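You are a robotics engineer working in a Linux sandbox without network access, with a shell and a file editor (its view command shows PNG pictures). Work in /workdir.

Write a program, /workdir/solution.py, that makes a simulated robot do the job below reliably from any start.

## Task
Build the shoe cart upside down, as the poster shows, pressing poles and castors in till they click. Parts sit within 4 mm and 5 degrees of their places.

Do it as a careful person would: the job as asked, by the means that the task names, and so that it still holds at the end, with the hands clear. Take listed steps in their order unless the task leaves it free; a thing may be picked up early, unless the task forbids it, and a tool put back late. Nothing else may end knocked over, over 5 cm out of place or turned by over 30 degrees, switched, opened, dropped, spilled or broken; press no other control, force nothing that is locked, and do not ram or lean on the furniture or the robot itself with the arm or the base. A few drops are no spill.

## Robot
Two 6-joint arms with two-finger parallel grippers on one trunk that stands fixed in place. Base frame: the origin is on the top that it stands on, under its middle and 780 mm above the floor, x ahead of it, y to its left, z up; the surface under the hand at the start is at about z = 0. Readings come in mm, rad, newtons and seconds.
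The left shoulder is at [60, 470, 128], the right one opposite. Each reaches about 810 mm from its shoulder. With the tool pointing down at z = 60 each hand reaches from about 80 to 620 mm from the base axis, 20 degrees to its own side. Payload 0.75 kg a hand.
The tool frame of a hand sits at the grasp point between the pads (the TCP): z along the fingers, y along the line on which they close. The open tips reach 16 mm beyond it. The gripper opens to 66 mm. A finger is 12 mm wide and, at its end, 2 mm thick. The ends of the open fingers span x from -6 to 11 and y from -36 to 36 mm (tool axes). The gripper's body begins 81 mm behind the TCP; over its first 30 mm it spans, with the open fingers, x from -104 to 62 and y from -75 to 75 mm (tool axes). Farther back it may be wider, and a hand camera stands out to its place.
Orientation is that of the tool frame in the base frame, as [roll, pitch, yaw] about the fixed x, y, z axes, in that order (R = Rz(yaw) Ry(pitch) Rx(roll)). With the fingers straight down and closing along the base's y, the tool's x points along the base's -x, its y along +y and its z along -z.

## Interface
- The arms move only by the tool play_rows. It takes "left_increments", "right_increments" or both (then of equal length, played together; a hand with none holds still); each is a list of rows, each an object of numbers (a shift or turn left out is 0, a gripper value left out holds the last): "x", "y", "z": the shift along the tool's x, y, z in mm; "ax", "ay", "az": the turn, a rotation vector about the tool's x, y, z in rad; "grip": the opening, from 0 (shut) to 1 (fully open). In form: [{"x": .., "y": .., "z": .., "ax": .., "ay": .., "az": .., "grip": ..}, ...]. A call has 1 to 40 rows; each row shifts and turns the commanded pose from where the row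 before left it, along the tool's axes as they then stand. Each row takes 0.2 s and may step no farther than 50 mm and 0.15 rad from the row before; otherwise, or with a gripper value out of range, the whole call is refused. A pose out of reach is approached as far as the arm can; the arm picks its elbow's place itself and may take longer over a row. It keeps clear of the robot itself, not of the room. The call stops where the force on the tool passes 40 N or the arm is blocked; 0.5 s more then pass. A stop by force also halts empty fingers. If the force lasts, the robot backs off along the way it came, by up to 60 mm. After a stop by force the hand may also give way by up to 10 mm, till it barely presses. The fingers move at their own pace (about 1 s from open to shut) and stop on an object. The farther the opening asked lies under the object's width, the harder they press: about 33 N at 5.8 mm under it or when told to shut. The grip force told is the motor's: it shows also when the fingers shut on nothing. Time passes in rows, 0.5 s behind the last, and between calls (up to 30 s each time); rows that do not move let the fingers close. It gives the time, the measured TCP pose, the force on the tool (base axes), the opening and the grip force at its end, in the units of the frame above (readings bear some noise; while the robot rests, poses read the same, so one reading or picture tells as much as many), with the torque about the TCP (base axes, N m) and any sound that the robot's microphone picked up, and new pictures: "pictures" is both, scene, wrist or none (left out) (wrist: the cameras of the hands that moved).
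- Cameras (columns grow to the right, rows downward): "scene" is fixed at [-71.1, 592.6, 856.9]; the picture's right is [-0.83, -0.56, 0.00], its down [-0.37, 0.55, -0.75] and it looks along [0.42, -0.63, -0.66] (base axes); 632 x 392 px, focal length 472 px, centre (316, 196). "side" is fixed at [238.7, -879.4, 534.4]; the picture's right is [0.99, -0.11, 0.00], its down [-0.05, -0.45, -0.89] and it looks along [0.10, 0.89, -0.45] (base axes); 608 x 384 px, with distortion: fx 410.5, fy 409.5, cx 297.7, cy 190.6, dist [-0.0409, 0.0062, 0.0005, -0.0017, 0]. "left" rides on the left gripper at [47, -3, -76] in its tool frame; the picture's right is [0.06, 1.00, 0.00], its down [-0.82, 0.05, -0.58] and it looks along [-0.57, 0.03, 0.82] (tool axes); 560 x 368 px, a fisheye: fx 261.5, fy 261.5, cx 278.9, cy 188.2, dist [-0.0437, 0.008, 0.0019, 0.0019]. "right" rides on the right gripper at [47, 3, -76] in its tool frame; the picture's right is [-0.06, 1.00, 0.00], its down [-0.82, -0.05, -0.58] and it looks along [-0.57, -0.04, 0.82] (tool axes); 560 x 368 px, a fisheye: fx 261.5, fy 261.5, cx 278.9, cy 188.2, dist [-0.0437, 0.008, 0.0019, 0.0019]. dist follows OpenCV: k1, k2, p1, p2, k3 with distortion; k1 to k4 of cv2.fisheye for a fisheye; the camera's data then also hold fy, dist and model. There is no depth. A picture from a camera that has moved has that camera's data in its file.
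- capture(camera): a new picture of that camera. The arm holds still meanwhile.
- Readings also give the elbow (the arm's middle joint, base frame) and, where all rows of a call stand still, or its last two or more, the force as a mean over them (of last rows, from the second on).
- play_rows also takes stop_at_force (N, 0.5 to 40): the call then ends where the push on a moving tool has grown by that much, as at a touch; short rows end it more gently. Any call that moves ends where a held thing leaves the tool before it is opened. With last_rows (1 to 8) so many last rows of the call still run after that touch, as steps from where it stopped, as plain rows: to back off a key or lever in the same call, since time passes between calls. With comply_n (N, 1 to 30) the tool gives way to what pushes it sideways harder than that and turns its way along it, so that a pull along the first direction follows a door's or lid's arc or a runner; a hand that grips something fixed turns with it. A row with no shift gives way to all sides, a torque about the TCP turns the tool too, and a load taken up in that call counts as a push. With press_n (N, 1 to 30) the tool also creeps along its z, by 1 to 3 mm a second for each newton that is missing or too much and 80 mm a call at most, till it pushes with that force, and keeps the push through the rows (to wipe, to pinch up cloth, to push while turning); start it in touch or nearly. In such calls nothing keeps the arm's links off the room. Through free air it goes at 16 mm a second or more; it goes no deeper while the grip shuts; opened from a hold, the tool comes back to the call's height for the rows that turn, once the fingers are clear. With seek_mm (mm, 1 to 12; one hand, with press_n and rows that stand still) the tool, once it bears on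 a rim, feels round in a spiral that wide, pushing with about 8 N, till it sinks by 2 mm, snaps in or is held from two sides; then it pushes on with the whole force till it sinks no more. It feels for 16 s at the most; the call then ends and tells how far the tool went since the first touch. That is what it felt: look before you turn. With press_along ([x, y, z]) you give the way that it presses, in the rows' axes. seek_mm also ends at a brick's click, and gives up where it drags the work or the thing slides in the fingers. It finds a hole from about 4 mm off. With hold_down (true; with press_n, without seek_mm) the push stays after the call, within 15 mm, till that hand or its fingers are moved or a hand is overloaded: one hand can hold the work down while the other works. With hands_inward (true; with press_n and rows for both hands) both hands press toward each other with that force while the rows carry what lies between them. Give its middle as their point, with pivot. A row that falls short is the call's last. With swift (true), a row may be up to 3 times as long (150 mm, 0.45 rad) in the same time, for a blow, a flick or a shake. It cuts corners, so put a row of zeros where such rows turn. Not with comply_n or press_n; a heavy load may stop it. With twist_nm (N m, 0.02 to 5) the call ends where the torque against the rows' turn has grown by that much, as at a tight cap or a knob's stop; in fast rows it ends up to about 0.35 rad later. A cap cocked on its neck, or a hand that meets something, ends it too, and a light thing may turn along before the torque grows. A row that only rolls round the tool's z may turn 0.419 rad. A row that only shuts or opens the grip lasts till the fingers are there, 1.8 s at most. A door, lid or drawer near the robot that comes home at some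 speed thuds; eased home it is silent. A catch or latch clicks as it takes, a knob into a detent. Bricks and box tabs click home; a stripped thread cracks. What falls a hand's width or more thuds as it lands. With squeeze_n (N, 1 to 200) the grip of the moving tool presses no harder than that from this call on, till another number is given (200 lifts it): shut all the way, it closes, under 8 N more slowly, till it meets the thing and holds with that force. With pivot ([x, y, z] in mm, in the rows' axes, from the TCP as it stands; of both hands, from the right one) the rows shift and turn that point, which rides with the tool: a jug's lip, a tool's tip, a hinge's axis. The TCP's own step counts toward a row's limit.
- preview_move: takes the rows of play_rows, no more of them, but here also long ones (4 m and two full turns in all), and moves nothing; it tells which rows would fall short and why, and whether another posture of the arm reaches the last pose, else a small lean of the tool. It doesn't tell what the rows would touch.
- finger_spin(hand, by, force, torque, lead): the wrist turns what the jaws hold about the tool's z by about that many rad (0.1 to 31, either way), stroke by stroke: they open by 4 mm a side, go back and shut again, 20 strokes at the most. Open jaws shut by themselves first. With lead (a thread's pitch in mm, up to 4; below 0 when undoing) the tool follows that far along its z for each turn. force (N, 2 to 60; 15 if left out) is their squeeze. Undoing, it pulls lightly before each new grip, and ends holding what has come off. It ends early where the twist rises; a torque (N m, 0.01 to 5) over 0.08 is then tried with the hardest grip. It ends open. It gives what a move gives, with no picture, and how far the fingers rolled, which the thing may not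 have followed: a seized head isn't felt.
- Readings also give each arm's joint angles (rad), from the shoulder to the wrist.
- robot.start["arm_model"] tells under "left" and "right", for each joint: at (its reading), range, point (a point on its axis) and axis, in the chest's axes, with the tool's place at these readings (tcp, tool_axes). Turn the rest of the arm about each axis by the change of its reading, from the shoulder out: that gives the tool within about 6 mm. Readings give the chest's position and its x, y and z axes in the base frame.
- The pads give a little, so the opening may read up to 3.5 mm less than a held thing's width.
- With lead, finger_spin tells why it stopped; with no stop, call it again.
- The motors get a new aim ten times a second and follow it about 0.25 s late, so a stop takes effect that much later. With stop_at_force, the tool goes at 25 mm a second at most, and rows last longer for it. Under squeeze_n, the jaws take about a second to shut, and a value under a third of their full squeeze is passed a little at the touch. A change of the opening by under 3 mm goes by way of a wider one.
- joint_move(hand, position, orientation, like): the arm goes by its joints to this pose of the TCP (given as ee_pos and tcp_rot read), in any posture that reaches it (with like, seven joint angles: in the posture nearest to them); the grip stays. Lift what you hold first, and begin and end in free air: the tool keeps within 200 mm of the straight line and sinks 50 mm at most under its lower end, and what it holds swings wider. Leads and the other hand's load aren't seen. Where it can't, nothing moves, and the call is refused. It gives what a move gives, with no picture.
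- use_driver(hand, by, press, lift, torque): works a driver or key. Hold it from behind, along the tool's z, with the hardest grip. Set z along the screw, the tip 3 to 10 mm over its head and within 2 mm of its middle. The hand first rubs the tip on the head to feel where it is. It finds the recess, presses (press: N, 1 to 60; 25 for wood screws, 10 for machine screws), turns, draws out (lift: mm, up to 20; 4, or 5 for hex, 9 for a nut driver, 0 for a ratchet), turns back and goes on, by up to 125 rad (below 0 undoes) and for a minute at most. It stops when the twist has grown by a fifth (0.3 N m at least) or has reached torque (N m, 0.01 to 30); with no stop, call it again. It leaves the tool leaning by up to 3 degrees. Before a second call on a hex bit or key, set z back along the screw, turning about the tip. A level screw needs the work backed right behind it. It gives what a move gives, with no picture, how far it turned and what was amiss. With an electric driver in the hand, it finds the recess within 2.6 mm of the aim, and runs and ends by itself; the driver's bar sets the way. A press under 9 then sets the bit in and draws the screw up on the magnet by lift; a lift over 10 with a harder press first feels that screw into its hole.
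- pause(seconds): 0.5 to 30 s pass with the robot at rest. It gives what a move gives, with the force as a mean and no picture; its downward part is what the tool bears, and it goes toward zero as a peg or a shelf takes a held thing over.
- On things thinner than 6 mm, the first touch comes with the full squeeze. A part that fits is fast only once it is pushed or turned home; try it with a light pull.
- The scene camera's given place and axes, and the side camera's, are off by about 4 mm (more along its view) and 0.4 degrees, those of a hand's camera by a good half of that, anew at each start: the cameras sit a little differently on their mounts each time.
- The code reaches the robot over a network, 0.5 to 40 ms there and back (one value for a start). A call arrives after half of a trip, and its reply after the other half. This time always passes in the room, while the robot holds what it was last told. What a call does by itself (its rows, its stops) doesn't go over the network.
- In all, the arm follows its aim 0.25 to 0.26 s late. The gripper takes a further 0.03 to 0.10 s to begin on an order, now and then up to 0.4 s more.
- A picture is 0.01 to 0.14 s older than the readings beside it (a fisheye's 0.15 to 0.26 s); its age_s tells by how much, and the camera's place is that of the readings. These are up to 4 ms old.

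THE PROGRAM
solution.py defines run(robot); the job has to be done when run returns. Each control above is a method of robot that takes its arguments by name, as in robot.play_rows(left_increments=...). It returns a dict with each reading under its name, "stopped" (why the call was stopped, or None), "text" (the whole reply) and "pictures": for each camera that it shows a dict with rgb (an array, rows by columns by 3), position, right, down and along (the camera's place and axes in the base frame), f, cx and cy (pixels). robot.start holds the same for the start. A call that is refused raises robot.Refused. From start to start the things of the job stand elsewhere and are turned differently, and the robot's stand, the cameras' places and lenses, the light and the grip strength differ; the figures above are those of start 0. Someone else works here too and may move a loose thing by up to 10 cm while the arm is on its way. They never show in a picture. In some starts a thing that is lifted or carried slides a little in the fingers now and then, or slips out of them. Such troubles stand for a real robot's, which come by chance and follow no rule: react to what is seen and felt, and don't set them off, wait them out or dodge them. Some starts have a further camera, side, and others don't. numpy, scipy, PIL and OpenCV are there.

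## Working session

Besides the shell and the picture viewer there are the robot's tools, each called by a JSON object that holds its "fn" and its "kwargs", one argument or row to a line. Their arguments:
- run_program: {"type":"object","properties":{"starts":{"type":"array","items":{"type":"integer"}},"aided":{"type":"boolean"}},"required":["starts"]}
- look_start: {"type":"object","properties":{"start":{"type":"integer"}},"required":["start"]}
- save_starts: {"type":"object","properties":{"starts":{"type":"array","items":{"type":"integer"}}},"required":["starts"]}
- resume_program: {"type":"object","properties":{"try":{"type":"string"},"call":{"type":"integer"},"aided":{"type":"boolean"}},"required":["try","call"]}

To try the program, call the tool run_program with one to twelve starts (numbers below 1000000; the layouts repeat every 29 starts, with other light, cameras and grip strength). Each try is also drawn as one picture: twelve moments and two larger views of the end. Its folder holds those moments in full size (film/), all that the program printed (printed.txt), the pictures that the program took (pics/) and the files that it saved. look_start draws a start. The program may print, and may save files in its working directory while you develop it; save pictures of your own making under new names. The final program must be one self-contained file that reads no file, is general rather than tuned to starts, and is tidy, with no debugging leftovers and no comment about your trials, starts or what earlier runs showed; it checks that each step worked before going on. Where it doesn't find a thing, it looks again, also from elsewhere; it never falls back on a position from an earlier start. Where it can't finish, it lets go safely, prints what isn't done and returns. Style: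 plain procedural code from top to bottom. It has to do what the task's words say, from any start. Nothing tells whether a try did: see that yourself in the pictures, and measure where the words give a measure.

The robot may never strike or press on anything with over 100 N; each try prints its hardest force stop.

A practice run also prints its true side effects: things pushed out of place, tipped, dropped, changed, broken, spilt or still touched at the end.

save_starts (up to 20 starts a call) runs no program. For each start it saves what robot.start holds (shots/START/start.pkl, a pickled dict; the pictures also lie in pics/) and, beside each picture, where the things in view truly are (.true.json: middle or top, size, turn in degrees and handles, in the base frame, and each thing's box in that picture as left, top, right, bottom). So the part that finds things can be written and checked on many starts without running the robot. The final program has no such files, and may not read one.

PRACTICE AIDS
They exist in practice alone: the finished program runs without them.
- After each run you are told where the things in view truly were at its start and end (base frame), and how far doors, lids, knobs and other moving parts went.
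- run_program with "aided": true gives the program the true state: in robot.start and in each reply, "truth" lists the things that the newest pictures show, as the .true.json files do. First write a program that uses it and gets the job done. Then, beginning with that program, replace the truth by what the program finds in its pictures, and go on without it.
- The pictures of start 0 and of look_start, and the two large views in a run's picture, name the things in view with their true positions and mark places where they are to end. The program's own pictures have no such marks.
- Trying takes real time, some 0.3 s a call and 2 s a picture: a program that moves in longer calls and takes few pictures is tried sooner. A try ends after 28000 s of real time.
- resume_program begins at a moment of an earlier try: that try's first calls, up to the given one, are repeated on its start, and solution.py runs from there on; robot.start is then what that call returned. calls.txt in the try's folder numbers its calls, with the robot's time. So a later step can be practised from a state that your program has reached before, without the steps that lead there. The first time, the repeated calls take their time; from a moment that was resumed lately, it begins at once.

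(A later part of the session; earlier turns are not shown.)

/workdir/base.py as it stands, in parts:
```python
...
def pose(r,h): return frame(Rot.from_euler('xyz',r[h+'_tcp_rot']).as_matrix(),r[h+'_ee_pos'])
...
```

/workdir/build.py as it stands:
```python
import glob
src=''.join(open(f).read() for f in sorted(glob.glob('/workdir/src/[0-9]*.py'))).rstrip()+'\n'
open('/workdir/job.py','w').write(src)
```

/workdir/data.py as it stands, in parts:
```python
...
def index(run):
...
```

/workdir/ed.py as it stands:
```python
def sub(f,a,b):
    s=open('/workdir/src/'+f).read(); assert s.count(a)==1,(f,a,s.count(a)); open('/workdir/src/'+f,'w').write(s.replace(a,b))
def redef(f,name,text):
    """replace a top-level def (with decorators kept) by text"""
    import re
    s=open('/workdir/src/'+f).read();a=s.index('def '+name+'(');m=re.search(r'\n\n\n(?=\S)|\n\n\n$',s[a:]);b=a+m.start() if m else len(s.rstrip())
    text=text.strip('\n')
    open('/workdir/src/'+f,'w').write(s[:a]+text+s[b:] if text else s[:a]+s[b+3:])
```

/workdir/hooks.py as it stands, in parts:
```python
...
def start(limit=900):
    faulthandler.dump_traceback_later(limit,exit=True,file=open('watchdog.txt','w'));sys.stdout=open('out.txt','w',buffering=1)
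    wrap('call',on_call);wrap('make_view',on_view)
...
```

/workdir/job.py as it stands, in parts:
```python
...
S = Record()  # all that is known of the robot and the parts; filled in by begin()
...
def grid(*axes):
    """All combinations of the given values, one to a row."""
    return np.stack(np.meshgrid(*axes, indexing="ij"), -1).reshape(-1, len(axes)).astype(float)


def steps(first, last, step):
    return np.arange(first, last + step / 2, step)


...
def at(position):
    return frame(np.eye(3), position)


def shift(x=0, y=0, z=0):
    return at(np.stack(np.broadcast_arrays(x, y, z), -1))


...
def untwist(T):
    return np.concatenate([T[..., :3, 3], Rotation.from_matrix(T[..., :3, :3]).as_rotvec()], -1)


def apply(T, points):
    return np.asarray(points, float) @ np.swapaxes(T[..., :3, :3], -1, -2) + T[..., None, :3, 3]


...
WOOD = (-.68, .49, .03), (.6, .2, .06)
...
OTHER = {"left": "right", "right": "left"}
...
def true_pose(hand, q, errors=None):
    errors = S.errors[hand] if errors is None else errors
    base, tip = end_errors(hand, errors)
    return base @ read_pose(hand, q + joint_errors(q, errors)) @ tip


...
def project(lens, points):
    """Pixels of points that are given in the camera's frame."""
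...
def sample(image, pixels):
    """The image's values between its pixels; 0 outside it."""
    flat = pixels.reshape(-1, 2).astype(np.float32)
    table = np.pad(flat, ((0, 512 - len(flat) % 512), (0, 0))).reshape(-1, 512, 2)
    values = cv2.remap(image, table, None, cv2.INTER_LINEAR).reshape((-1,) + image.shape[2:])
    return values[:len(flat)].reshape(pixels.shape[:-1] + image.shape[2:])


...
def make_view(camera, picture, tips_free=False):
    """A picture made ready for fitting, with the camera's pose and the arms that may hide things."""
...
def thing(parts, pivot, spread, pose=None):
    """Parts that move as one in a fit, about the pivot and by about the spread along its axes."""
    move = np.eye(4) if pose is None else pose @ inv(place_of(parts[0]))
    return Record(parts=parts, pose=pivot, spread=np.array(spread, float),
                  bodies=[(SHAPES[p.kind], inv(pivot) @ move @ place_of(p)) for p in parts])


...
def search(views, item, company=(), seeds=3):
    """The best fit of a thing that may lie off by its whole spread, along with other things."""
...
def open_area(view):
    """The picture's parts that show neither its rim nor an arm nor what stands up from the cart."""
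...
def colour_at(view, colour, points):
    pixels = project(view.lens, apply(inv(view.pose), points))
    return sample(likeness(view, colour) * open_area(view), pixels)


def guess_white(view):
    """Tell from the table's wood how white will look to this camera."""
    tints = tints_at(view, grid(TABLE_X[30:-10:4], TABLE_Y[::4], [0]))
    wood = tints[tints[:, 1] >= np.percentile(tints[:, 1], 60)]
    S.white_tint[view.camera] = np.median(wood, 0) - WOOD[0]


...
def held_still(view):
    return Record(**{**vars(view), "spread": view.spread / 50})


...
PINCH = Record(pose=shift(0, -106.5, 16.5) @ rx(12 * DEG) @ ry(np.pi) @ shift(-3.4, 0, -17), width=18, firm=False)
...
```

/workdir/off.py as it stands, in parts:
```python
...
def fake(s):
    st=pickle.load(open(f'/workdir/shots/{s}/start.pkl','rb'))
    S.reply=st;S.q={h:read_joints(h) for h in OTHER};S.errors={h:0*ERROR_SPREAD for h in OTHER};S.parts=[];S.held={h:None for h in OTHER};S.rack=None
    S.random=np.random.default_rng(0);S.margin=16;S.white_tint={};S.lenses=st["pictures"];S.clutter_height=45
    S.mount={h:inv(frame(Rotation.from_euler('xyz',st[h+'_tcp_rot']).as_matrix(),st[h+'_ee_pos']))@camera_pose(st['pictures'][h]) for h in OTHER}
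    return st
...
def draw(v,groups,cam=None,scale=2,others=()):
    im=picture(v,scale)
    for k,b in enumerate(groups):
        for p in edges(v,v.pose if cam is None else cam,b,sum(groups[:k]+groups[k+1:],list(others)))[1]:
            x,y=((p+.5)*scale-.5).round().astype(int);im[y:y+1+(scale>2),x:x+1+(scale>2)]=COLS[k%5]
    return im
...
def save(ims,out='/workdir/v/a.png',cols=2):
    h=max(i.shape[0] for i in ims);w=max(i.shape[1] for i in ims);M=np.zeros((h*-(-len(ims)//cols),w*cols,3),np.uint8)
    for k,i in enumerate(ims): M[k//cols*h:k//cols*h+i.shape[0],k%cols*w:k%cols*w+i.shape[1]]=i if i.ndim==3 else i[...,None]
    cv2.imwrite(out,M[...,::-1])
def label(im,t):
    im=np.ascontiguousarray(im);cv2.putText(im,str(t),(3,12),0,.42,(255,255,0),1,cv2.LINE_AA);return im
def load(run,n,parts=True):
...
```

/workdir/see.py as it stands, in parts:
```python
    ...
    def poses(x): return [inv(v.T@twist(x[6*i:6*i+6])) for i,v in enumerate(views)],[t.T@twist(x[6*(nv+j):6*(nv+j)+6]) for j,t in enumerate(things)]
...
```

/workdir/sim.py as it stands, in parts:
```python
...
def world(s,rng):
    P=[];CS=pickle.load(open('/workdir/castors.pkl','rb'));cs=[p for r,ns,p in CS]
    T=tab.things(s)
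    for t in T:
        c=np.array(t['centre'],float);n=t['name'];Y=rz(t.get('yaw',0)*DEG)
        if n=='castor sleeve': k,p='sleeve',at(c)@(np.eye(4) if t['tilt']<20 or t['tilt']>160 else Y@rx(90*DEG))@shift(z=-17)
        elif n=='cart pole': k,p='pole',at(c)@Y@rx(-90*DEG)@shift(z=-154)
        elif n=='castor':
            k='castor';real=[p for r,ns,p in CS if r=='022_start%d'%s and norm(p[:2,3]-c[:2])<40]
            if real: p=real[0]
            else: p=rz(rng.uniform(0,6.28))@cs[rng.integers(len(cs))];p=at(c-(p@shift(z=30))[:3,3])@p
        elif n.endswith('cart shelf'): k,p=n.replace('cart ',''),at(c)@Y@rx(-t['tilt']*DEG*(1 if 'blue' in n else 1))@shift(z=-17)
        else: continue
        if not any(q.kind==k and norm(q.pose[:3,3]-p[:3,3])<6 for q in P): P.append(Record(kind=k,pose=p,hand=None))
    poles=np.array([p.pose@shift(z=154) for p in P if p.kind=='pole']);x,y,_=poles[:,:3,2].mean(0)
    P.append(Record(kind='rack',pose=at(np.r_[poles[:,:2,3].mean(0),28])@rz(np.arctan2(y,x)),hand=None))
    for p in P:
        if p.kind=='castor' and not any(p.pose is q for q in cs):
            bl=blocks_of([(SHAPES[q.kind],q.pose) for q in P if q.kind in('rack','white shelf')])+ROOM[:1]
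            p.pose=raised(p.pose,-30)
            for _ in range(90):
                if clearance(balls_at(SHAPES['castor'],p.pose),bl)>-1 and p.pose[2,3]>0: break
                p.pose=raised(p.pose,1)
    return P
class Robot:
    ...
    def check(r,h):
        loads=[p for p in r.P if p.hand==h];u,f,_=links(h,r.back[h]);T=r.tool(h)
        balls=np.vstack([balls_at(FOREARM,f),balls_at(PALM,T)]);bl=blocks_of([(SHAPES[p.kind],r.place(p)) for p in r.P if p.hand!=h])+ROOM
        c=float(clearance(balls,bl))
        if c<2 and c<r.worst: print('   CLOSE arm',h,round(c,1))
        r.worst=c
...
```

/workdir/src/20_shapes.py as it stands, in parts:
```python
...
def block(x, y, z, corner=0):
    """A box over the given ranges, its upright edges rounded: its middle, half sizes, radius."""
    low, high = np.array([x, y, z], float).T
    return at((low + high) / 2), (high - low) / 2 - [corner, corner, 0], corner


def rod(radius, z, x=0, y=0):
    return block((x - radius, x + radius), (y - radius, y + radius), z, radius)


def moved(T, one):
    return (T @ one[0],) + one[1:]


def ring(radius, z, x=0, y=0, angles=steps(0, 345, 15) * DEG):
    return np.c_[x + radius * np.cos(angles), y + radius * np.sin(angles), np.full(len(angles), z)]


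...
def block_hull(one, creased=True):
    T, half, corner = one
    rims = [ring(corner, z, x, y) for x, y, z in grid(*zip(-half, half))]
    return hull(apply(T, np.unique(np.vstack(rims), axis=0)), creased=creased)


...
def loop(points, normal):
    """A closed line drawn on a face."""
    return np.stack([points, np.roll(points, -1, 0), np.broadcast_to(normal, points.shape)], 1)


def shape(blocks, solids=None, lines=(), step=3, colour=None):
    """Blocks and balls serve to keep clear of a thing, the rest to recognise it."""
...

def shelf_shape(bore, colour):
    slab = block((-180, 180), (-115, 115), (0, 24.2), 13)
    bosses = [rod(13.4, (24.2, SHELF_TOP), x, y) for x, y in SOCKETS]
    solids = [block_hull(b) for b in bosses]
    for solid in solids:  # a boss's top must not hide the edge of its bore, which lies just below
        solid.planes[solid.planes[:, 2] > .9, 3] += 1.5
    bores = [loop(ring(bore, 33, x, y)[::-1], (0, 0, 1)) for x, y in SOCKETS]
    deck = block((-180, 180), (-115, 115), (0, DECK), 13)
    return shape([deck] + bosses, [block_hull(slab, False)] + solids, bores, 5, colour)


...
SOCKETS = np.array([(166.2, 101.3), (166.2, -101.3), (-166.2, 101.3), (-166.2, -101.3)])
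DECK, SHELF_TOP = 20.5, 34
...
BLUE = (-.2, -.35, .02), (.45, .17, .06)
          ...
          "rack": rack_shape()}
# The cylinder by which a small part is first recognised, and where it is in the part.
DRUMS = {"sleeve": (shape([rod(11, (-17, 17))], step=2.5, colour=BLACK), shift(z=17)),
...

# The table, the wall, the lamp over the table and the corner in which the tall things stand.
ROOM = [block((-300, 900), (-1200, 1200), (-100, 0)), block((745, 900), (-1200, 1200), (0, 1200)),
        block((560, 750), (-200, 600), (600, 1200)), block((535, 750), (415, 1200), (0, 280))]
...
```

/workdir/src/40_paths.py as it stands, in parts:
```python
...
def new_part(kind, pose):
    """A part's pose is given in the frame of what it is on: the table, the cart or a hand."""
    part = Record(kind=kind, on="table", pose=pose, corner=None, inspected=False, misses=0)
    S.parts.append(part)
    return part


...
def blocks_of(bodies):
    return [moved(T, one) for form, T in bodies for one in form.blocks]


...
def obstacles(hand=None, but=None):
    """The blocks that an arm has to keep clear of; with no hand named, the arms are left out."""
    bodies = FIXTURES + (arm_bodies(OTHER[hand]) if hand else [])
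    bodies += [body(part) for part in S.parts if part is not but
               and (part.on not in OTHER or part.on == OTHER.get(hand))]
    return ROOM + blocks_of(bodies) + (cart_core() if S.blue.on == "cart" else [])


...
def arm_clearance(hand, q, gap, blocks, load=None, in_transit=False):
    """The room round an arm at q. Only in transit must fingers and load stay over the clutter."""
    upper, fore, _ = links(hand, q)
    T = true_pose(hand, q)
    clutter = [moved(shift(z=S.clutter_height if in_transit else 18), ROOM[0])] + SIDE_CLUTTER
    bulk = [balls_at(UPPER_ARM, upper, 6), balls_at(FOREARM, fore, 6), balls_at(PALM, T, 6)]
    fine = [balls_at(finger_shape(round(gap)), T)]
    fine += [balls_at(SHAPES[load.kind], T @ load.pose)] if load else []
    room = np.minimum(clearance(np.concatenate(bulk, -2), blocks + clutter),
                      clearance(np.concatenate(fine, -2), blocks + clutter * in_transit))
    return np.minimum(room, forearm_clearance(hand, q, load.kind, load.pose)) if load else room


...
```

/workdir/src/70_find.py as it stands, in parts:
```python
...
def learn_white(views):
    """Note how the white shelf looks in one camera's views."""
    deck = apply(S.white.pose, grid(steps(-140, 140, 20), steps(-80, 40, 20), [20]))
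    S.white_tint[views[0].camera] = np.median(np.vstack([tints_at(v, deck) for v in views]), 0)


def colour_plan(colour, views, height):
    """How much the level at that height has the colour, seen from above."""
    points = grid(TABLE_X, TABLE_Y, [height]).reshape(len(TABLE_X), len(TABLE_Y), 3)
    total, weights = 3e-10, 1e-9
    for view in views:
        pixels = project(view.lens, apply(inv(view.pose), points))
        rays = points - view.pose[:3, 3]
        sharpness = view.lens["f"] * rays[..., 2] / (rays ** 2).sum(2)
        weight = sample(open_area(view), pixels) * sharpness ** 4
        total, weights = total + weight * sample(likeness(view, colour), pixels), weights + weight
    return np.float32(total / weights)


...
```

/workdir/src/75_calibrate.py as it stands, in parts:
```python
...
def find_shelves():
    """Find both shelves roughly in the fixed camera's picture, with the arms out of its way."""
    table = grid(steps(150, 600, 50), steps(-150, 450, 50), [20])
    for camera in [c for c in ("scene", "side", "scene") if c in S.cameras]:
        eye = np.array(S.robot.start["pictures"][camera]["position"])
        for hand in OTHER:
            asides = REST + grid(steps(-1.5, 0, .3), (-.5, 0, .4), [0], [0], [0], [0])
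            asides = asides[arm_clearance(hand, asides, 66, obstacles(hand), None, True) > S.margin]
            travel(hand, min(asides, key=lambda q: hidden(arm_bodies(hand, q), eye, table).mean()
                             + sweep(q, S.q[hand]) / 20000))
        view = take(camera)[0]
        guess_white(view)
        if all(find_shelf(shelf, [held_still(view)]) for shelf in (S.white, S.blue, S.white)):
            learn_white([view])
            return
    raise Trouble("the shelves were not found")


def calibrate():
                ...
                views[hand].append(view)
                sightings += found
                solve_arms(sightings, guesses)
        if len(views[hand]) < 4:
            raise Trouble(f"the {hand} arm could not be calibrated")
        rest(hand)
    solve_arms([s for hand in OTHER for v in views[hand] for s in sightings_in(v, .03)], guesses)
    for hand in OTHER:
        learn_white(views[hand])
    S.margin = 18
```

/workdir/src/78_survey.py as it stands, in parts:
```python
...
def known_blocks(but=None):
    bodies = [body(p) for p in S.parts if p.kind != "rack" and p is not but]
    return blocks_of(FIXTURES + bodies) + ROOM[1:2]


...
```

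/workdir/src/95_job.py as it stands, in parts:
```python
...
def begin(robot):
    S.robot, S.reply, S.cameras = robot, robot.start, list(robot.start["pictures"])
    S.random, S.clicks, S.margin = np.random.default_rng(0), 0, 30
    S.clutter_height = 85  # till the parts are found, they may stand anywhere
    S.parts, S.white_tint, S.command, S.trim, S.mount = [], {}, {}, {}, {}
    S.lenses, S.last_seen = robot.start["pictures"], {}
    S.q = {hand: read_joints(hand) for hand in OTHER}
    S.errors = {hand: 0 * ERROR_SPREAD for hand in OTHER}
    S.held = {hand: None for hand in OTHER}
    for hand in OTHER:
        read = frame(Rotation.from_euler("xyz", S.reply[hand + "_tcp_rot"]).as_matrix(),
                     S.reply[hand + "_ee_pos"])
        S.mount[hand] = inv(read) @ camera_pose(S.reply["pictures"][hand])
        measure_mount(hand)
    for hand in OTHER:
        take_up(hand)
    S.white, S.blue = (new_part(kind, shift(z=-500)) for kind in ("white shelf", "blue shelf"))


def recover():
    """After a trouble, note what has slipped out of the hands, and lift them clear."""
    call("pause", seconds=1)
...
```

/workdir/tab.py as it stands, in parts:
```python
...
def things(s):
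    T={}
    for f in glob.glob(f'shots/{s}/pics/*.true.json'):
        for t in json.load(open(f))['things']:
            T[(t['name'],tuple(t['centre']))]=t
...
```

View /workdir/v/a.png

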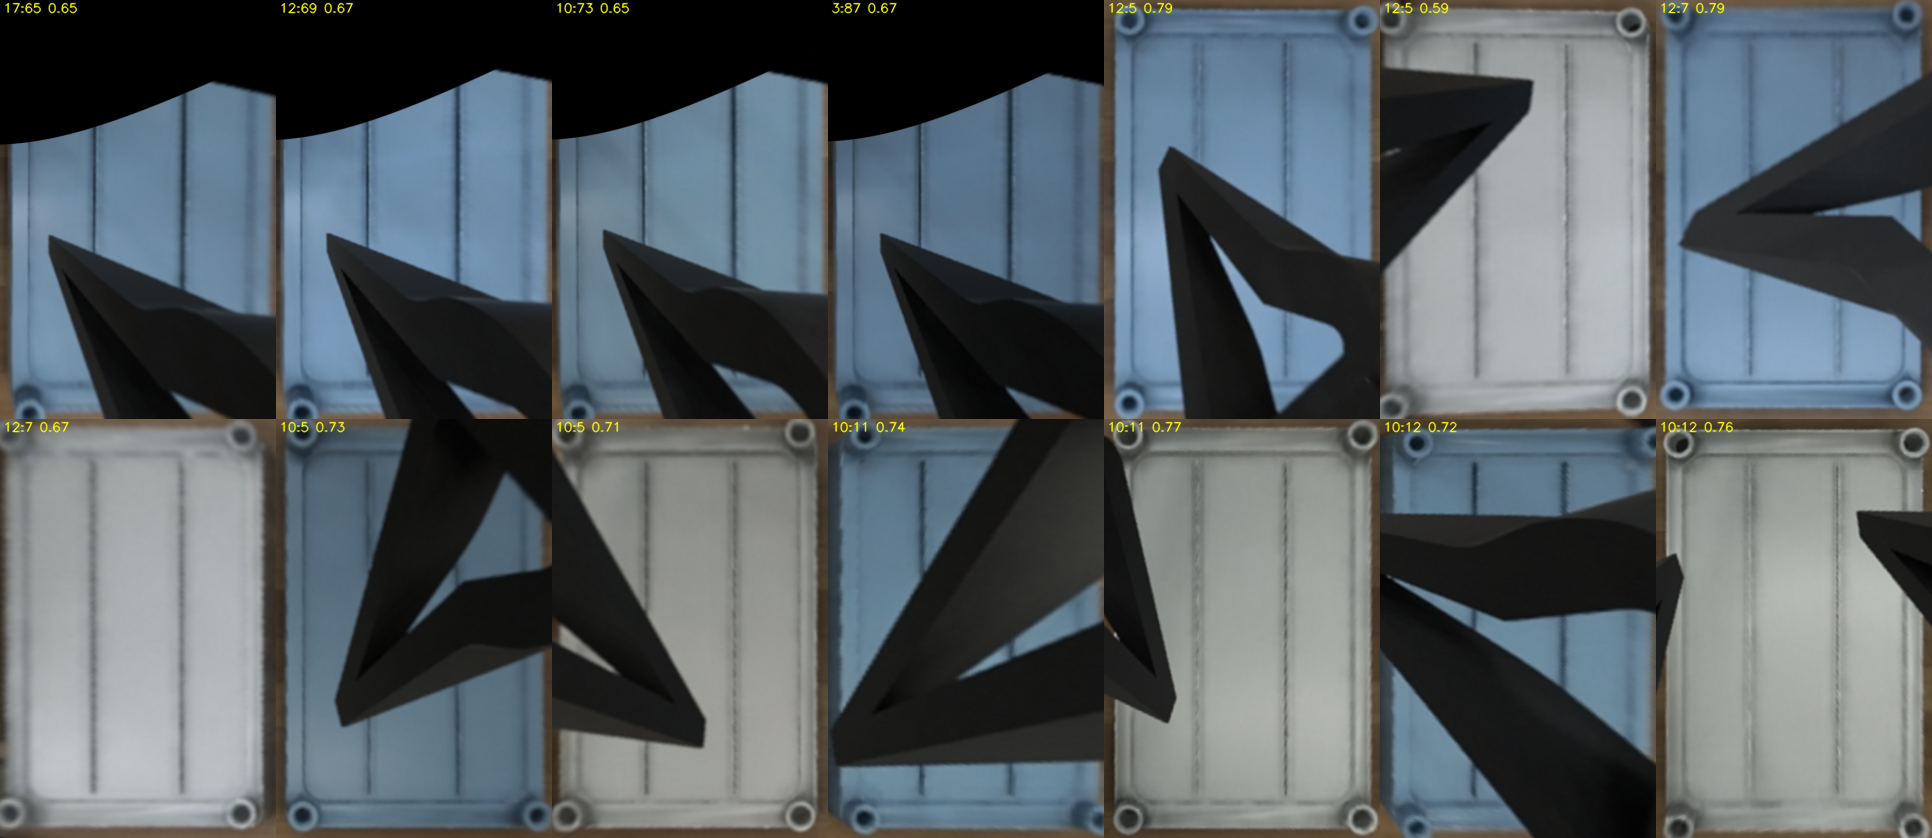

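```bash
cd /workdir; cat > e2.py <<'E'
from ed import *
redef('20_shapes.py','shelf_shape','''def shelf_shape(bore, colour, grooves=()):
    slab = block_hull(block((-180, 180), (-115, 115), (0, 24.2), 13), False)
    bosses = [rod(13.4, (24.2, SHELF_TOP), x, y) for x, y in SOCKETS]
    solids = [slab] + [block_hull(b) for b in bosses]
    for solid in solids:  # a top must not hide the lines that lie just below it
        solid.planes[solid.planes[:, 2] > .9, 3] += 4 if solid is slab else 1.5
    lines = [loop(ring(bore, 33, x, y)[::-1], (0, 0, 1)) for x, y in SOCKETS]
    lines += [loop(grid((-148, 148), (y - half, y + half), [DECK])[[0, 1, 3, 2]], (0, 0, 1))
              for y, half in grooves]
    return shape([block((-180, 180), (-115, 115), (0, DECK), 13)] + bosses, solids, lines, 5, colour)
''')
sub('20_shapes.py','''# The cylinder by which''','''GROOVED = shelf_shape(6.4, BLUE, ((-99.7, .6), (-40, 1), (40, 1)))  # the blue shelf from near by
# The cylinder by which''')
E
python e2.py; cat > t62.py <<'E'
from off import *
import re
ims=[]
for run in (3,4,6,10,12,17,21,25):
    L=open(f'runs/027_start{run}/out.txt').read().split('\n');prior=None;on=False
    for l in L:
        if '> take_shelf' in l: on='29' in l.split('take_shelf')[1];prior=None if run in(4,21) else prior
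        if on and 'arrived' in l: print('   ',l[-45:])
        m=re.search(r'locate v(\d+)',l)
        if '< take_shelf' in l or '! take_shelf' in l: on=False
        if m and on:
            v=load('027_start%d'%run,int(m[1]));was=S.blue.pose.copy()
            prior=S.blue.pose if prior is None else prior;S.blue.pose=prior
            item=thing([S.blue],prior@at(PINCH.pose[:3,3]),(3,6,3,.012,.008,.015));item.bodies=[(GROOVED,item.bodies[0][1])]
            f=search([held_still(v)],item);t=[t for t in v.truth if 'blue' in t['name']]
            print(run,m[1],'%.2f'%f.scores[0],(untwist(inv(item.pose)@f.poses[0])*[1,1,1,57,57,57]).round(1),'mid',(f.places[0]@shift(z=17))[:3,3].round(1),t and t[0]['centre'],'old',(was@shift(z=17))[:3,3].round(1))
            if len(ims)<9 and int(m[1])%3==1: ims.append(label(draw(v,[[(GROOVED,f.places[0])]],scale=1),'%d:%s'%(run,m[1])))
save(ims,cols=3)
E
python t62.py
```

```text
3 87 0.56 [-0.4 -4.7 -2.6 -0.   0.2 -1. ] mid [389.  266.2  14.5] [385.0, 270.0, 17.0] old [387.6 270.8  17.1]
3 88 0.54 [-0.4 -4.  -0.2  0.   0.1 -0.1] mid [387.4 266.8  16.9] [385.0, 270.0, 17.0] old [394.5 269.5  11.3]
    s]    arrived [ 0.6 -2.1 -7.2  0.5 -0.3  0.3]
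4 28 0.63 [-1.9  1.2 -3.8  0.3  0.5 -0.4] mid [451.9 293.4  26.2] [455.0, 290.0, 31.0] old [453.  292.3  29.5]
4 29 0.60 [-0.5 -2.8 -1.6 -0.   0.6  0.3] mid [451.3 289.5  28.2] [455.0, 290.0, 31.0] old [455.5 291.8  25.6]
4 30 0.59 [-0.7 -2.3 -2.  -0.   0.8 -0.6] mid [452.7 289.8  27.8] [455.0, 290.0, 31.0] old [456.4 287.6  26.5]
    s]    arrived [ 0.9 -1.2 -3.5 -0.1 -0.   0.4]
4 70 0.65 [-3.7 -5.8 -4.2  0.1  0.6 -0.7] mid [371.5 357.6  13. ] [374.0, 358.0, 17.0] old [374.3 363.2  17. ]
4 71 0.63 [-2.9 -5.  -1.8 -0.2  0.1  0.4] mid [370.4 358.3  14.8] [374.0, 358.0, 17.0] old [377.4 360.7  10.2]
4 72 0.60 [-1.3 -4.8 -1.4 -0.3  0.9 -0.5] mid [373.5 358.3  15. ] [374.0, 358.0, 17.0] old [380.4 361.8  11.1]
    s]    arrived [ 0.1 -0.6 -4.3 -0.2 -0.2  0.3]
6 80 0.54 [ 0.1 -3.3 -1.3 -0.2  0.3 -0.7] mid [390.1 262.8  15.3] [385.0, 270.0, 17.0] old [388.7 266.1  16.9]
6 81 0.54 [ 4.9 -0.1 -1.9  0.3 -0.4 -0. ] mid [393.7 266.   15.6] [385.0, 270.0, 17.0] old [393.7 266.9  12.7]
6 82 0.53 [-0.2 -2.4  2.2 -0.2  0.2 -0.3] mid [389.  263.6  18.8] [385.0, 270.0, 17.0] old [400.8 266.1  14.2]
    s]    arrived [ 1.1 -1.5 -6.4  0.3  0.1  0.2]
10 73 0.58 [ 1.5 -2.9 -0.5  0.   0.5 -0.6] mid [334.1 269.   16.6] [335.0, 270.0, 17.0] old [331.6 271.8  17. ]
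10 74 0.56 [-0.2 -1.8  1.   0.1  0.1  0.1] mid [331.2 270.1  18.2] [335.0, 270.0, 17.0] old [340.2 272.9  13. ]
10 75 0.55 [-0.2 -1.6  2.5 -0.   0.3 -0.6] mid [332.5 270.3  19.5] [335.0, 270.0, 17.0] old [347.1 274.2  13.2]
    s]    arrived [ 0.5 -1.7 -7.9  0.4 -0.6  0.3]
12 69 0.57 [ 0.3 -0.9 -2.1  0.2  0.6 -1. ] mid [383.  270.9  15.3] [385.0, 270.0, 17.0] old [380.9 271.7  16.9]
12 70 0.56 [ 0.9 -0.5  0.3  0.2  0.5  0. ] mid [381.6 271.2  17.7] [385.0, 270.0, 17.0] old [384.  274.3  14.1]
12 71 0.56 [-2.3  1.2 -0.9  0.4  0.8 -1. ] mid [380.2 273.   16.7] [385.0, 270.0, 17.0] old [389.8 275.   13.6]
    s]    arrived [ 0.3 -1.1 -8.6  0.7 -0.6  0. ]
17 65 0.55 [-0.9  0.  -0.7  0.1  0.4 -0.4] mid [339.3 321.   16.5] [343.0, 319.0, 17.0] old [339.7 320.9  17.1]
17 66 0.52 [-0.3 -2.6  1.6  0.1  0.4 -0.2] mid [339.6 318.3  18.9] [343.0, 319.0, 17.0] old [340.  320.9  16.4]
17 67 0.54 [-0.2 -3.   1.6  0.   0.6  0.3] mid [338.8 317.9  18.8] [343.0, 319.0, 17.0] old [352.8 322.5  13.6]
    arrived [ -2.   -1.2 -14.7   1.   -1.3  -0.2]
17 68 0.57 [ 1.5 -0.5  0.2  0.3  0.3  0.2] mid [340.7 320.4  17.8] [344.0, 320.0, 17.0] old [361.7 323.6  11.2]
17 69 0.53 [ 0.3 -1.3  1.9  0.1  0.7 -0.3] mid [340.3 319.6  19.1] [344.0, 320.0, 17.0] old [366.4 328.1   7. ]
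    arrived [  0.1  -0.9 -15.9   0.5  -1.2  -0.2]
17 70 0.58 [ 1.4  0.5  0.7  0.2 -0.   0.2] mid [340.6 321.4  18.2] [345.0, 321.0, 17.0] old [366.9 326.1  10.4]
17 71 0.54 [ 1.7 -0.7  1.7 -0.   0.9 -0.4] mid [341.9 320.2  18.7] [345.0, 321.0, 17.0] old [366.7 329.2   7.8]
    arrived [  0.6  -0.3 -17.9   0.9  -1.   -0.1]
17 72 0.56 [ 3.8  2.2  0.1  0.3  0.2 -0.1] mid [343.7 323.1  17.7] [347.0, 322.0, 17.0] old [369.5 326.6   9. ]
17 73 0.52 [ 0.8  0.9  1.5  0.   0.5 -0.4] mid [341.1 321.8  18.7] [347.0, 322.0, 17.0] old [369.8 331.7   7. ]
17 74 0.54 [2.7 2.6 1.3 0.4 0.2 0.3] mid [341.8 323.6  19.2] [347.0, 322.0, 17.0] old [370.4 327.5   9.8]
    arrived [  0.2  -1.7 -17.5   1.1  -1.1  -0.2]
21 30 0.59 [-6.7 -3.   5.4  0.9 -0.4 -2.1] mid [447.8 289.5  37.5] [435.0, 293.0, 38.0] old [450.9 290.5  30.1]
21 31 0.55 [-3.1 -7.7  6.8  0.8 -0.3 -2.6] mid [451.  283.8  39.4] [435.0, 293.0, 38.0] old [448.1 289.2  36.4]
21 32 0.53 [-1.5 -7.7  7.   0.6  0.  -2.4] mid [452.2 283.6  39.2] [435.0, 293.0, 38.0] old [449.4 284.2  37.6]
    s]    arrived [ 0.4 -1.8 -5.7  0.  -0.2  0.2]
21 79 0.56 [ 1.6  1.3 -6.3  1.1  0.2 -0.8] mid [400.7 358.7  12.7] [384.0, 358.0, 17.0] old [397.5 357.4  17. ]
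21 80 0.56 [ 2.  -2.9 -2.7  0.7  0.5 -0.8] mid [400.7 354.4  15.7] [384.0, 358.0, 17.0] old [397.3 359.6  13.9]
21 81 0.56 [-2.4 -4.9  0.9  0.   0.4 -0.2] mid [394.9 352.9  17.9] [384.0, 358.0, 17.0] old [399.1 354.9  15.9]
    s]    arrived [-0.   0.6 -8.4 -0.1 -0.4  0.3]
25 76 0.58 [-1.4 -2.6 -0.5 -0.1  0.7 -0.8] mid [384.  315.5  16.1] [385.0, 320.0, 17.0] old [384.2 318.1  16.9]
25 77 0.56 [-0.3 -3.1  1.6 -0.2  0.1  0.3] mid [383.3 314.9  18. ] [385.0, 320.0, 17.0] old [387.2 320.   13.6]
25 78 0.57 [-0.8 -3.3  0.5 -0.6  0.5 -0.8] mid [384.7 314.7  16.4] [385.0, 320.0, 17.0] old [391.7 318.4  14.9]
    arrived [ -1.1  -0.6 -16.    0.6  -0.9   0.1]
25 79 0.60 [ 1.9 -0.7  0.1 -0.   0.1  0.3] mid [385.5 317.4  16.9] [386.0, 321.0, 17.0] old [401.8 319.4  10.2]
25 80 0.58 [ 1.5 -0.2  1.7 -0.3  0.3 -0.3] mid [386.  317.8  17.9] [386.0, 321.0, 17.0] old [395.1 317.9  13.7]
    arrived [  0.4  -1.  -10.2   0.5  -0.7  -0.3]
25 82 0.55 [-0.8 16.8 -0.4  0.   0.7 -2.7] mid [388.6 335.   16.5] [381.0, 337.0, 17.0] old [386.2 332.6  17.2]
25 83 0.45 [-0.1 13.7  5.6 -0.8  0.2 -3.5] mid [390.9 331.5  20.9] [381.0, 337.0, 17.0] old [380.8 335.5  16. ]
    s]    arrived [-0.9 -1.  -5.7  0.  -0.3 -0.2]
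25 84 0.49 [-0.1 23.2 -3.6  0.5  1.5 -3. ] mid [389.7 341.5  14.3] [382.0, 343.0, 17.0] old [384.6 337.7  17. ]
25 85 0.58 [-1.5 19.4 -2.9  0.8  0.6 -3.6] mid [389.6 337.7  15.5] [382.0, 343.0, 17.0] old [383.9 340.5  15.5]
25 86 0.42 [ 0.  18.7  3.6 -0.5 -0.5 -4. ] mid [392.3 336.6  19.4] [382.0, 343.0, 17.0] old [385.8 342.2  14.8]
    s]    arrived [-1.4 -0.8 -6.3  0.3 -0.5  0.2]
```

View /workdir/v/a.png

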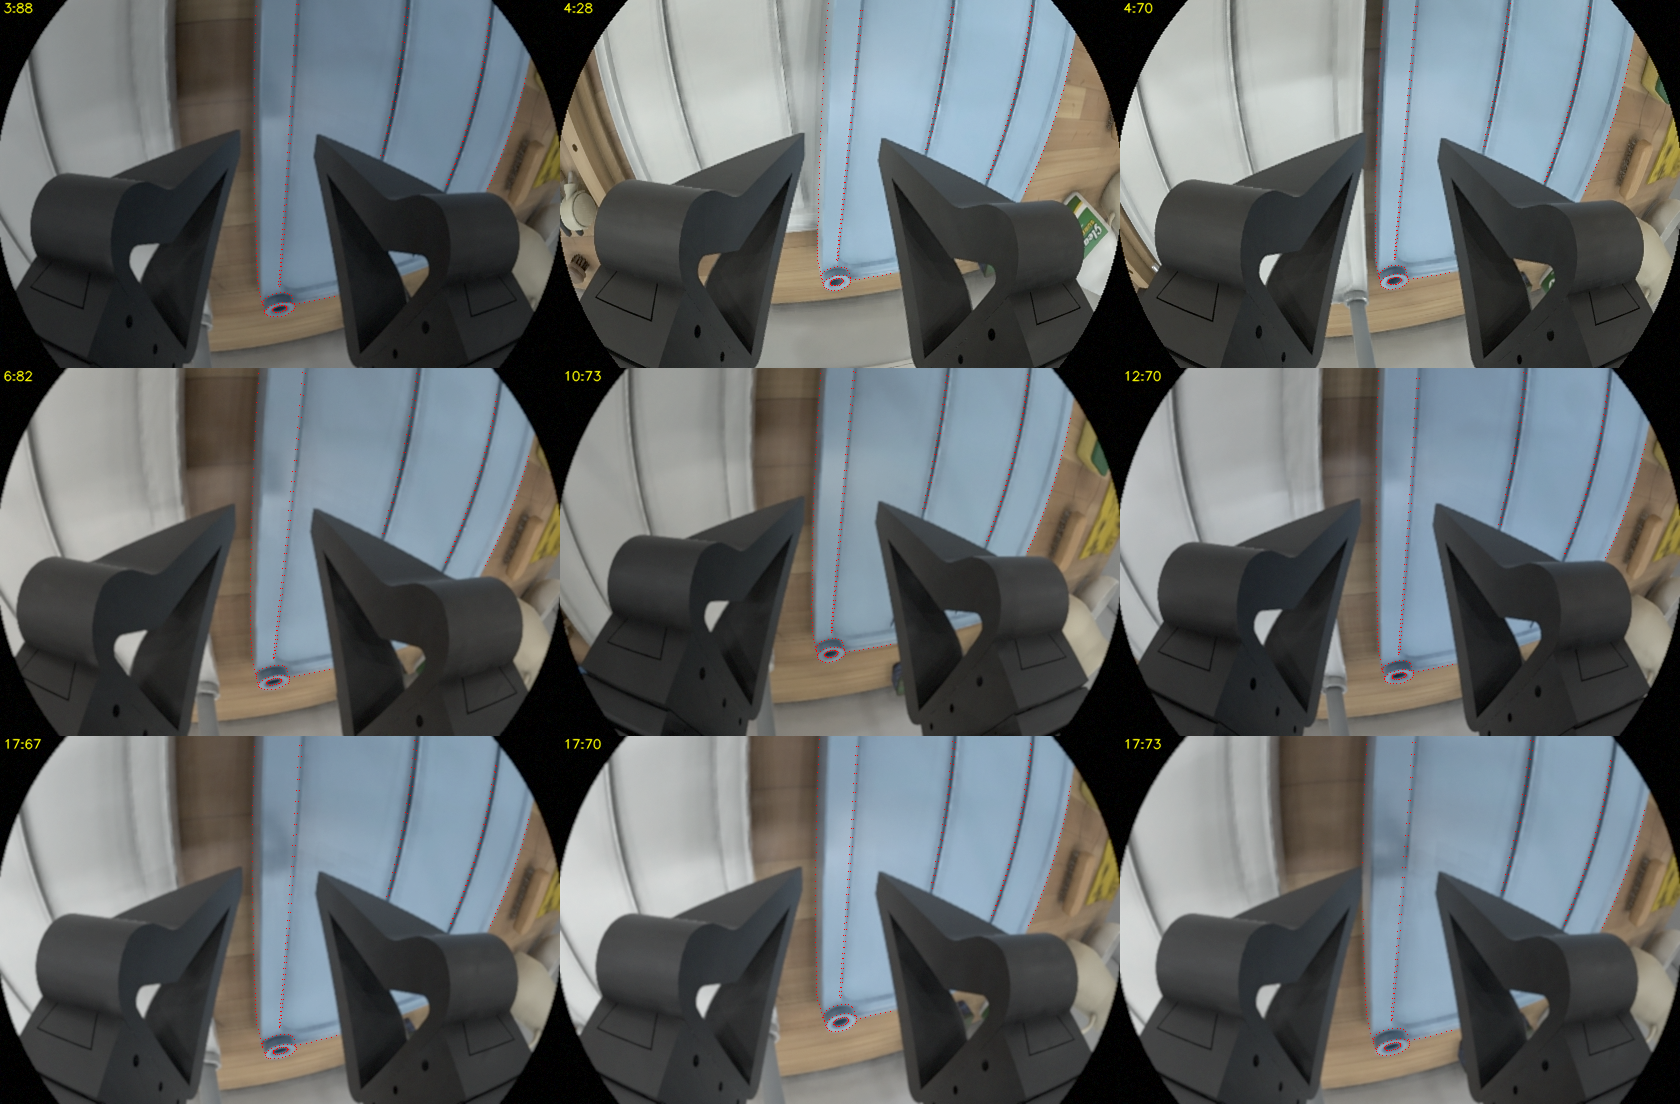

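```bash
cd /workdir; cat > t63.py <<'E'
from off import *
ims=[]
for s in range(29):
    st=fake(s);S.blue=None
    v=make_view('scene',st['pictures']['scene']);guess_white(v)
    xs,ys=steps(100,900,4),steps(-900,900,4)
    P=grid(xs,ys,[0]);W=colour_at(v,WOOD,P).reshape(len(xs),-1);O=sample(open_area(v),project(v.lens,apply(inv(v.pose),P))).reshape(len(xs),-1)
    a=(W-.25*O)[:,(ys>-500)&(ys<300)].sum(1)*(xs>600);b=(W-.25*O)[(xs>150)&(xs<650)].sum(0)*(ys<-350)
    T={t['name']:t['centre'] for t in tab.things(s)}
    print(s,xs[np.cumsum(a).argmax()],ys[::-1][np.cumsum(b[::-1]).argmax()],T.get('white cart shelf'),T.get('blue cart shelf'))
    if s in(0,10,21,25,17,5):
        ims+=[sample(v.lens['rgb'],project(v.lens,apply(inv(v.pose),P))).reshape(len(xs),-1,3)[::-1,::-1],(W*255).astype(np.uint8)[::-1,::-1]]
save(ims,cols=4)
E
python t63.py
```

```text
0 740.0 -656.0 [385.0, 5.0, 17.0] [385.0, 270.0, 17.0]
1 732.0 -684.0 [385.0, 5.0, 17.0] [385.0, 270.0, 17.0]
2 744.0 -676.0 [385.0, 5.0, 17.0] [385.0, 270.0, 17.0]
3 744.0 -696.0 [385.0, 5.0, 17.0] [385.0, 270.0, 17.0]
4 740.0 -568.0 [382.0, 113.0, 17.0] [455.0, 290.0, 31.0]
5 728.0 -612.0 [385.0, 55.0, 17.0] [385.0, 320.0, 17.0]
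6 744.0 -676.0 [385.0, 5.0, 17.0] [385.0, 270.0, 17.0]
7 732.0 -664.0 [384.0, 15.0, 17.0] [385.0, 270.0, 17.0]
8 744.0 -660.0 [385.0, 5.0, 17.0] [385.0, 270.0, 17.0]
9 736.0 -672.0 [385.0, 5.0, 17.0] [385.0, 270.0, 17.0]
10 684.0 -668.0 [335.0, 5.0, 17.0] [335.0, 270.0, 17.0]
11 744.0 -660.0 [385.0, 10.0, 17.0] [385.0, 270.0, 17.0]
12 736.0 -664.0 [385.0, 8.0, 21.0] [385.0, 270.0, 17.0]
13 688.0 -672.0 [335.0, 8.0, 17.0] [335.0, 270.0, 17.0]
14 748.0 -668.0 [385.0, 5.0, 17.0] [385.0, 270.0, 17.0]
15 760.0 -752.0 [385.0, 10.0, 17.0] [385.0, 270.0, 17.0]
16 736.0 -648.0 [385.0, 9.0, 17.0] [385.0, 270.0, 17.0]
17 684.0 -612.0 [335.0, 55.0, 17.0] [343.0, 319.0, 17.0]
18 720.0 -604.0 [385.0, 55.0, 17.0] [385.0, 320.0, 17.0]
19 732.0 -516.0 [385.0, 5.0, 17.0] [385.0, 270.0, 17.0]
20 736.0 -656.0 [385.0, 5.0, 17.0] [385.0, 270.0, 17.0]
21 752.0 -568.0 [385.0, 110.0, 17.0] [435.0, 293.0, 38.0]
22 692.0 -668.0 [349.0, 19.0, 21.0] [335.0, 270.0, 17.0]
23 760.0 -708.0 [385.0, 5.0, 17.0] [385.0, 270.0, 17.0]
24 740.0 -612.0 [385.0, 63.0, 17.0] [385.0, 320.0, 17.0]
25 728.0 -624.0 [385.0, 55.0, 17.0] [385.0, 320.0, 17.0]
26 692.0 -616.0 [333.0, 73.0, 17.0] [347.0, 319.0, 17.0]
27 724.0 -648.0 [385.0, 6.0, 17.0] [385.0, 270.0, 17.0]
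28 752.0 -652.0 [385.0, 7.0, 17.0] [385.0, 270.0, 17.0]
```

View /workdir/v/a.png

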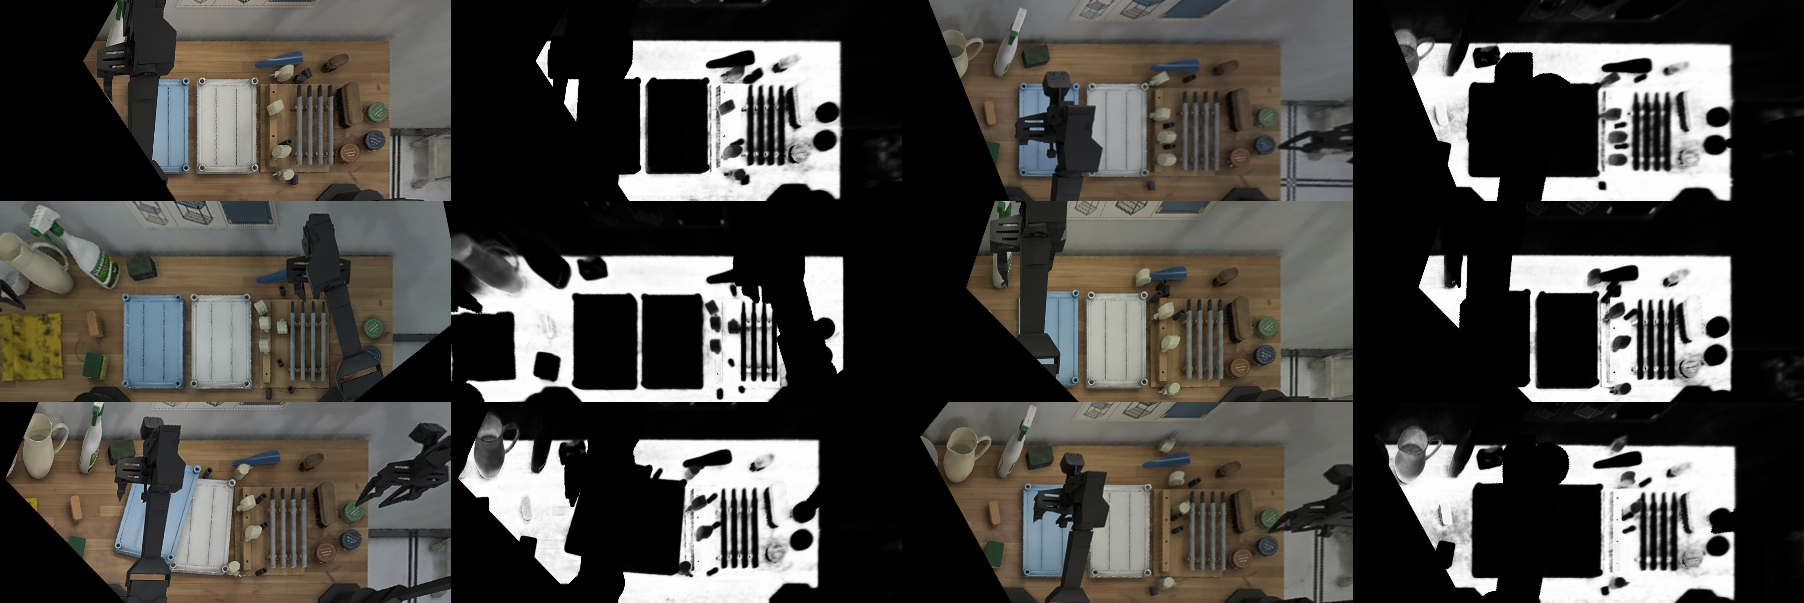

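```bash
cd /workdir; cat > e3.py <<'E'
from ed import *
s=open('src/20_shapes.py').read();a=s.index('# The table, the wall, the lamp')
open('src/20_shapes.py','w').write(s[:a]+'''# The room, about the wall's foot abreast of the white shelf: the wall, the lamp over the table,
# the corner in which the tall things stand, and the low clutter on either side.
TABLE = block((-300, 900), (-1200, 1200), (-100, 0))
FURNITURE = [block((0, 200), (-1200, 1200), (0, 1200)), block((-180, 0), (-205, 595), (600, 1200)),
             block((-178, 0), (405, 1200), (0, 280))]
SIDE_CLUTTER = [block((-590, 0), (-1200, -425), (0, 50)), block((-590, 0), (455, 1200), (0, 50))]


''')
sub('40_paths.py','return ROOM + blocks_of(bodies)','return [TABLE] + S.furniture + blocks_of(bodies)')
sub('40_paths.py','else 18), ROOM[0])] + SIDE_CLUTTER','else 18), TABLE)] + S.clutter')
sub('78_survey.py','+ ROOM[1:2]','+ S.furniture[:1]')
sub('70_find.py','def colour_plan(','''def note_room(views, abreast, doubt):
    """Place the room by where the table's wood ends at the wall."""
    xs, balance = steps(560, 860, 3), 0
    points = grid(xs, abreast + steps(-500, 300, 10), [0])
    for view in views:
        seen = sample(open_area(view), project(view.lens, apply(inv(view.pose), points)))
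        balance += (colour_at(view, WOOD, points) - .25 * seen).reshape(len(xs), -1).sum(1)
    corner = shift(xs[np.cumsum(balance).argmax()] - doubt, abreast)
    S.furniture, S.clutter = ([moved(corner, b) for b in blocks] for blocks in (FURNITURE, SIDE_CLUTTER))


def colour_plan(''')
sub('75_calibrate.py','''            learn_white([view])
''','''            learn_white([view])
            note_room([view], S.white.pose[1, 3], 20)
''')
sub('75_calibrate.py','''        learn_white(views[hand])
''','''        learn_white(views[hand])
    note_room(views["left"] + views["right"], S.white.pose[1, 3], 0)
''')
sub('95_job.py','''    S.white, S.blue = (new_part(kind, shift(z=-500)) for kind in ("white shelf", "blue shelf"))
''','''    S.white, S.blue = (new_part(kind, shift(z=-500)) for kind in ("white shelf", "blue shelf"))
    view = make_view("scene", robot.start["pictures"]["scene"])
    guess_white(view)
    note_room([view], 0, 20)
''')
E
python e3.py; sed -i 's/+ROOM\[:1\]/+[TABLE]/; s/for p in r.P if p.hand!=h\])+ROOM/for p in r.P if p.hand!=h])+[TABLE]+getattr(S,"furniture",[])/' sim.py
cat >> off.py <<'E'
def room(wall=740,y=5): S.furniture,S.clutter=([moved(shift(wall,y),b) for b in bl] for bl in (FURNITURE,SIDE_CLUTTER))
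room()
def state(path):
    d,c,v=pickle.load(open('/workdir/runs/'+path,'rb'));vars(S).update(d)
E
cat > t64.py <<'E'
from off import *
for run in (3,4,6,10,12,17,21,25):
    last=load('027_start%d'%run,18);E=dict(S.errors);W=dict(S.white_tint);y=S.white.pose[1,3];vs=[]
    for n in range(1,18):
        v=load('027_start%d'%run,n)
        if v.camera in OTHER and n>3 and len(vs)<12: v.pose=true_pose(v.camera,v.q,E[v.camera])@S.mount[v.camera];vs.append(v)
    S.white_tint=W;note_room(vs,y,0);print(run,len(vs),S.furniture[0][0][0,3]-100,round(y))
E
python t64.py
```

```text
3 12 746.0 5
4 12 743.0 113
6 12 743.0 0
10 12 686.0 6
12 12 743.0 8
17 12 686.0 56
21 12 737.0 107
25 12 737.0 53
```

```bash
cd /workdir; cat t40.py; sed -n '/> fit_blue_shelf/,$p' runs/027_start6/out.txt | cut -c1-220 | head -40; ls runs/027_start6/*.pkl; for s in 3 4 10 12 21 25; do grep plan_turning runs/027_start$s/out.txt | cut -c1-250; done
```

```text
import sim
from job import *
np.set_printoptions(suppress=True,linewidth=200,precision=2)
def setup(s,errors=0):
    robot=sim.Robot(s,render=False,errors=errors);sim.known(robot);sim.blind(robot);begin=sim.job.begin;begin(robot);sim.job.prepare()
    for p,c in zip(of_kind('pole'),range(4)): p.on='cart';p.pose=shift(*SOCKETS[c],8)
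    S.blue.pose=tipped(leaning_place(),LEANING);return robot
if __name__=='__main__':
  setup(6);blocks=obstacles('left',S.blue)
  for grip,sense in [(EDGE_GRIPS[4],1),(EDGE_GRIPS[6],1),(EDGE_GRIPS[7],-1)]:
    start=S.blue.pose@grip.pose;home=shelf_seat()@rz(np.pi)@grip.pose
    way=np.array([backed(start,66),start,*turning_way(grip,start,sense),home,backed(home,45)])
    q,ok=posture('left',way);print(grip.slant,grip.pose[:3,0],sense)
    for T,a,o in zip(way,q,ok): print('  ',T[:3,3].round(),T[:3,2],T[:3,0],a,o,arm_clearance('left',a,46,blocks).round())
[460 1583s] > fit_blue_shelf
[460 1583s]  > move_by_rim 78.0
[460 1583s]   > take_shelf 29
[466 1612s]    locate v80 0.59 0.59 [-2.7  2.4 63.5  0.  -0.2  0.9]
[477 1633s]    locate v81 0.52 0.51 [-6.8 -0.4 38.8 -1.   0.2 -1.2]
[490 1656s]    locate v82 0.56 0.56 [-4.8  2.8 33.6 -0.4  0.7  0.9]
[492 1660s]    arrived [ 1.1 -1.5 -6.4  0.3  0.1  0.2]
[493 1677s]    < grasp left 21.9 | true [386.0, 269.0, 17.0] y0 t0 mine [407.2 266.5  17. ]
[493 1677s]   < take_shelf gap 21.9 | true [386.0, 269.0, 17.0] y0 t0 mine [407.2 266.5  17. ]
[496 1723s]  < move_by_rim
[498 1731s]  ! plan_turning no way to turn the blue shelf
[498 1731s] ! fit_blue_shelf no way to turn the blue shelf
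trying again: no way to turn the blue shelf
[499 1739s] > fit_blue_shelf
[499 1744s]  ! plan_turning no way to turn the blue shelf
[499 1744s] ! fit_blue_shelf no way to turn the blue shelf
trying again: no way to turn the blue shelf
[500 1751s] > fit_blue_shelf
[500 1755s]  ! plan_turning no way to turn the blue shelf
[500 1755s] ! fit_blue_shelf no way to turn the blue shelf
trying again: no way to turn the blue shelf
[501 1761s] > fit_blue_shelf
[501 1764s]  ! plan_turning no way to turn the blue shelf
[501 1764s] ! fit_blue_shelf no way to turn the blue shelf
trying again: no way to turn the blue shelf
giving up (fit_blue_shelf did not work in 4 attempts); not done: the blue shelf, the sleeves, the castors
[502 1769s] > finish
[505 1777s] < finish white [409.5  -5.7  -1.5] 1.37 blue [404.6 128.4 111.3] | true [382.0, 154.0, 116.0] y0 t79 mine [404.1 144.8 115.6]
[505 1777s] end
runs/027_start6/state_270.pkl
runs/027_start6/state_338.pkl
runs/027_start6/state_398.pkl
runs/027_start6/state_460.pkl
[415 1467s]  < plan_turning [ -11.8 -100.4   12. ] [[330.0, 290.0, 318.0], [333.0, 359.0, 312.0], [331.0, 355.0, 317.0], [338.0, 371.0, 359.0], [340.0, 367.0, 381.0], [406.0, 100.0, 372.0]]
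[442 1549s]  < plan_turning [ -11.8 -100.4   12. ] [[312.0, 391.0, 343.0], [344.0, 451.0, 330.0], [329.0, 495.0, 338.0], [331.0, 496.0, 348.0], [316.0, 494.0, 407.0], [415.0, 215.0, 367.0]]
[374 1253s]  < plan_turning [  -3. -101.   12.] [[340.0, 290.0, 317.0], [330.0, 368.0, 321.0], [340.0, 351.0, 325.0], [335.0, 361.0, 355.0], [335.0, 361.0, 375.0], [340.0, 102.0, 372.0]]
[373 1480s]  < plan_turning [  -3. -101.   12.] [[336.0, 296.0, 319.0], [340.0, 366.0, 327.0], [335.0, 358.0, 324.0], [333.0, 378.0, 352.0], [325.0, 374.0, 387.0], [398.0, 122.0, 371.0]]
[418 1644s]  < plan_turning [ -11.8 -100.4   12. ] [[323.0, 386.0, 311.0], [321.0, 465.0, 301.0], [330.0, 449.0, 339.0], [312.0, 505.0, 352.0], [336.0, 458.0, 391.0], [426.0, 199.0, 371.0]]
[453 1655s]  < plan_turning [  -3. -101.   12.] [[312.0, 344.0, 318.0], [349.0, 414.0, 312.0], [337.0, 372.0, 333.0], [326.0, 411.0, 330.0], [326.0, 420.0, 393.0], [394.0, 151.0, 373.0]]
```

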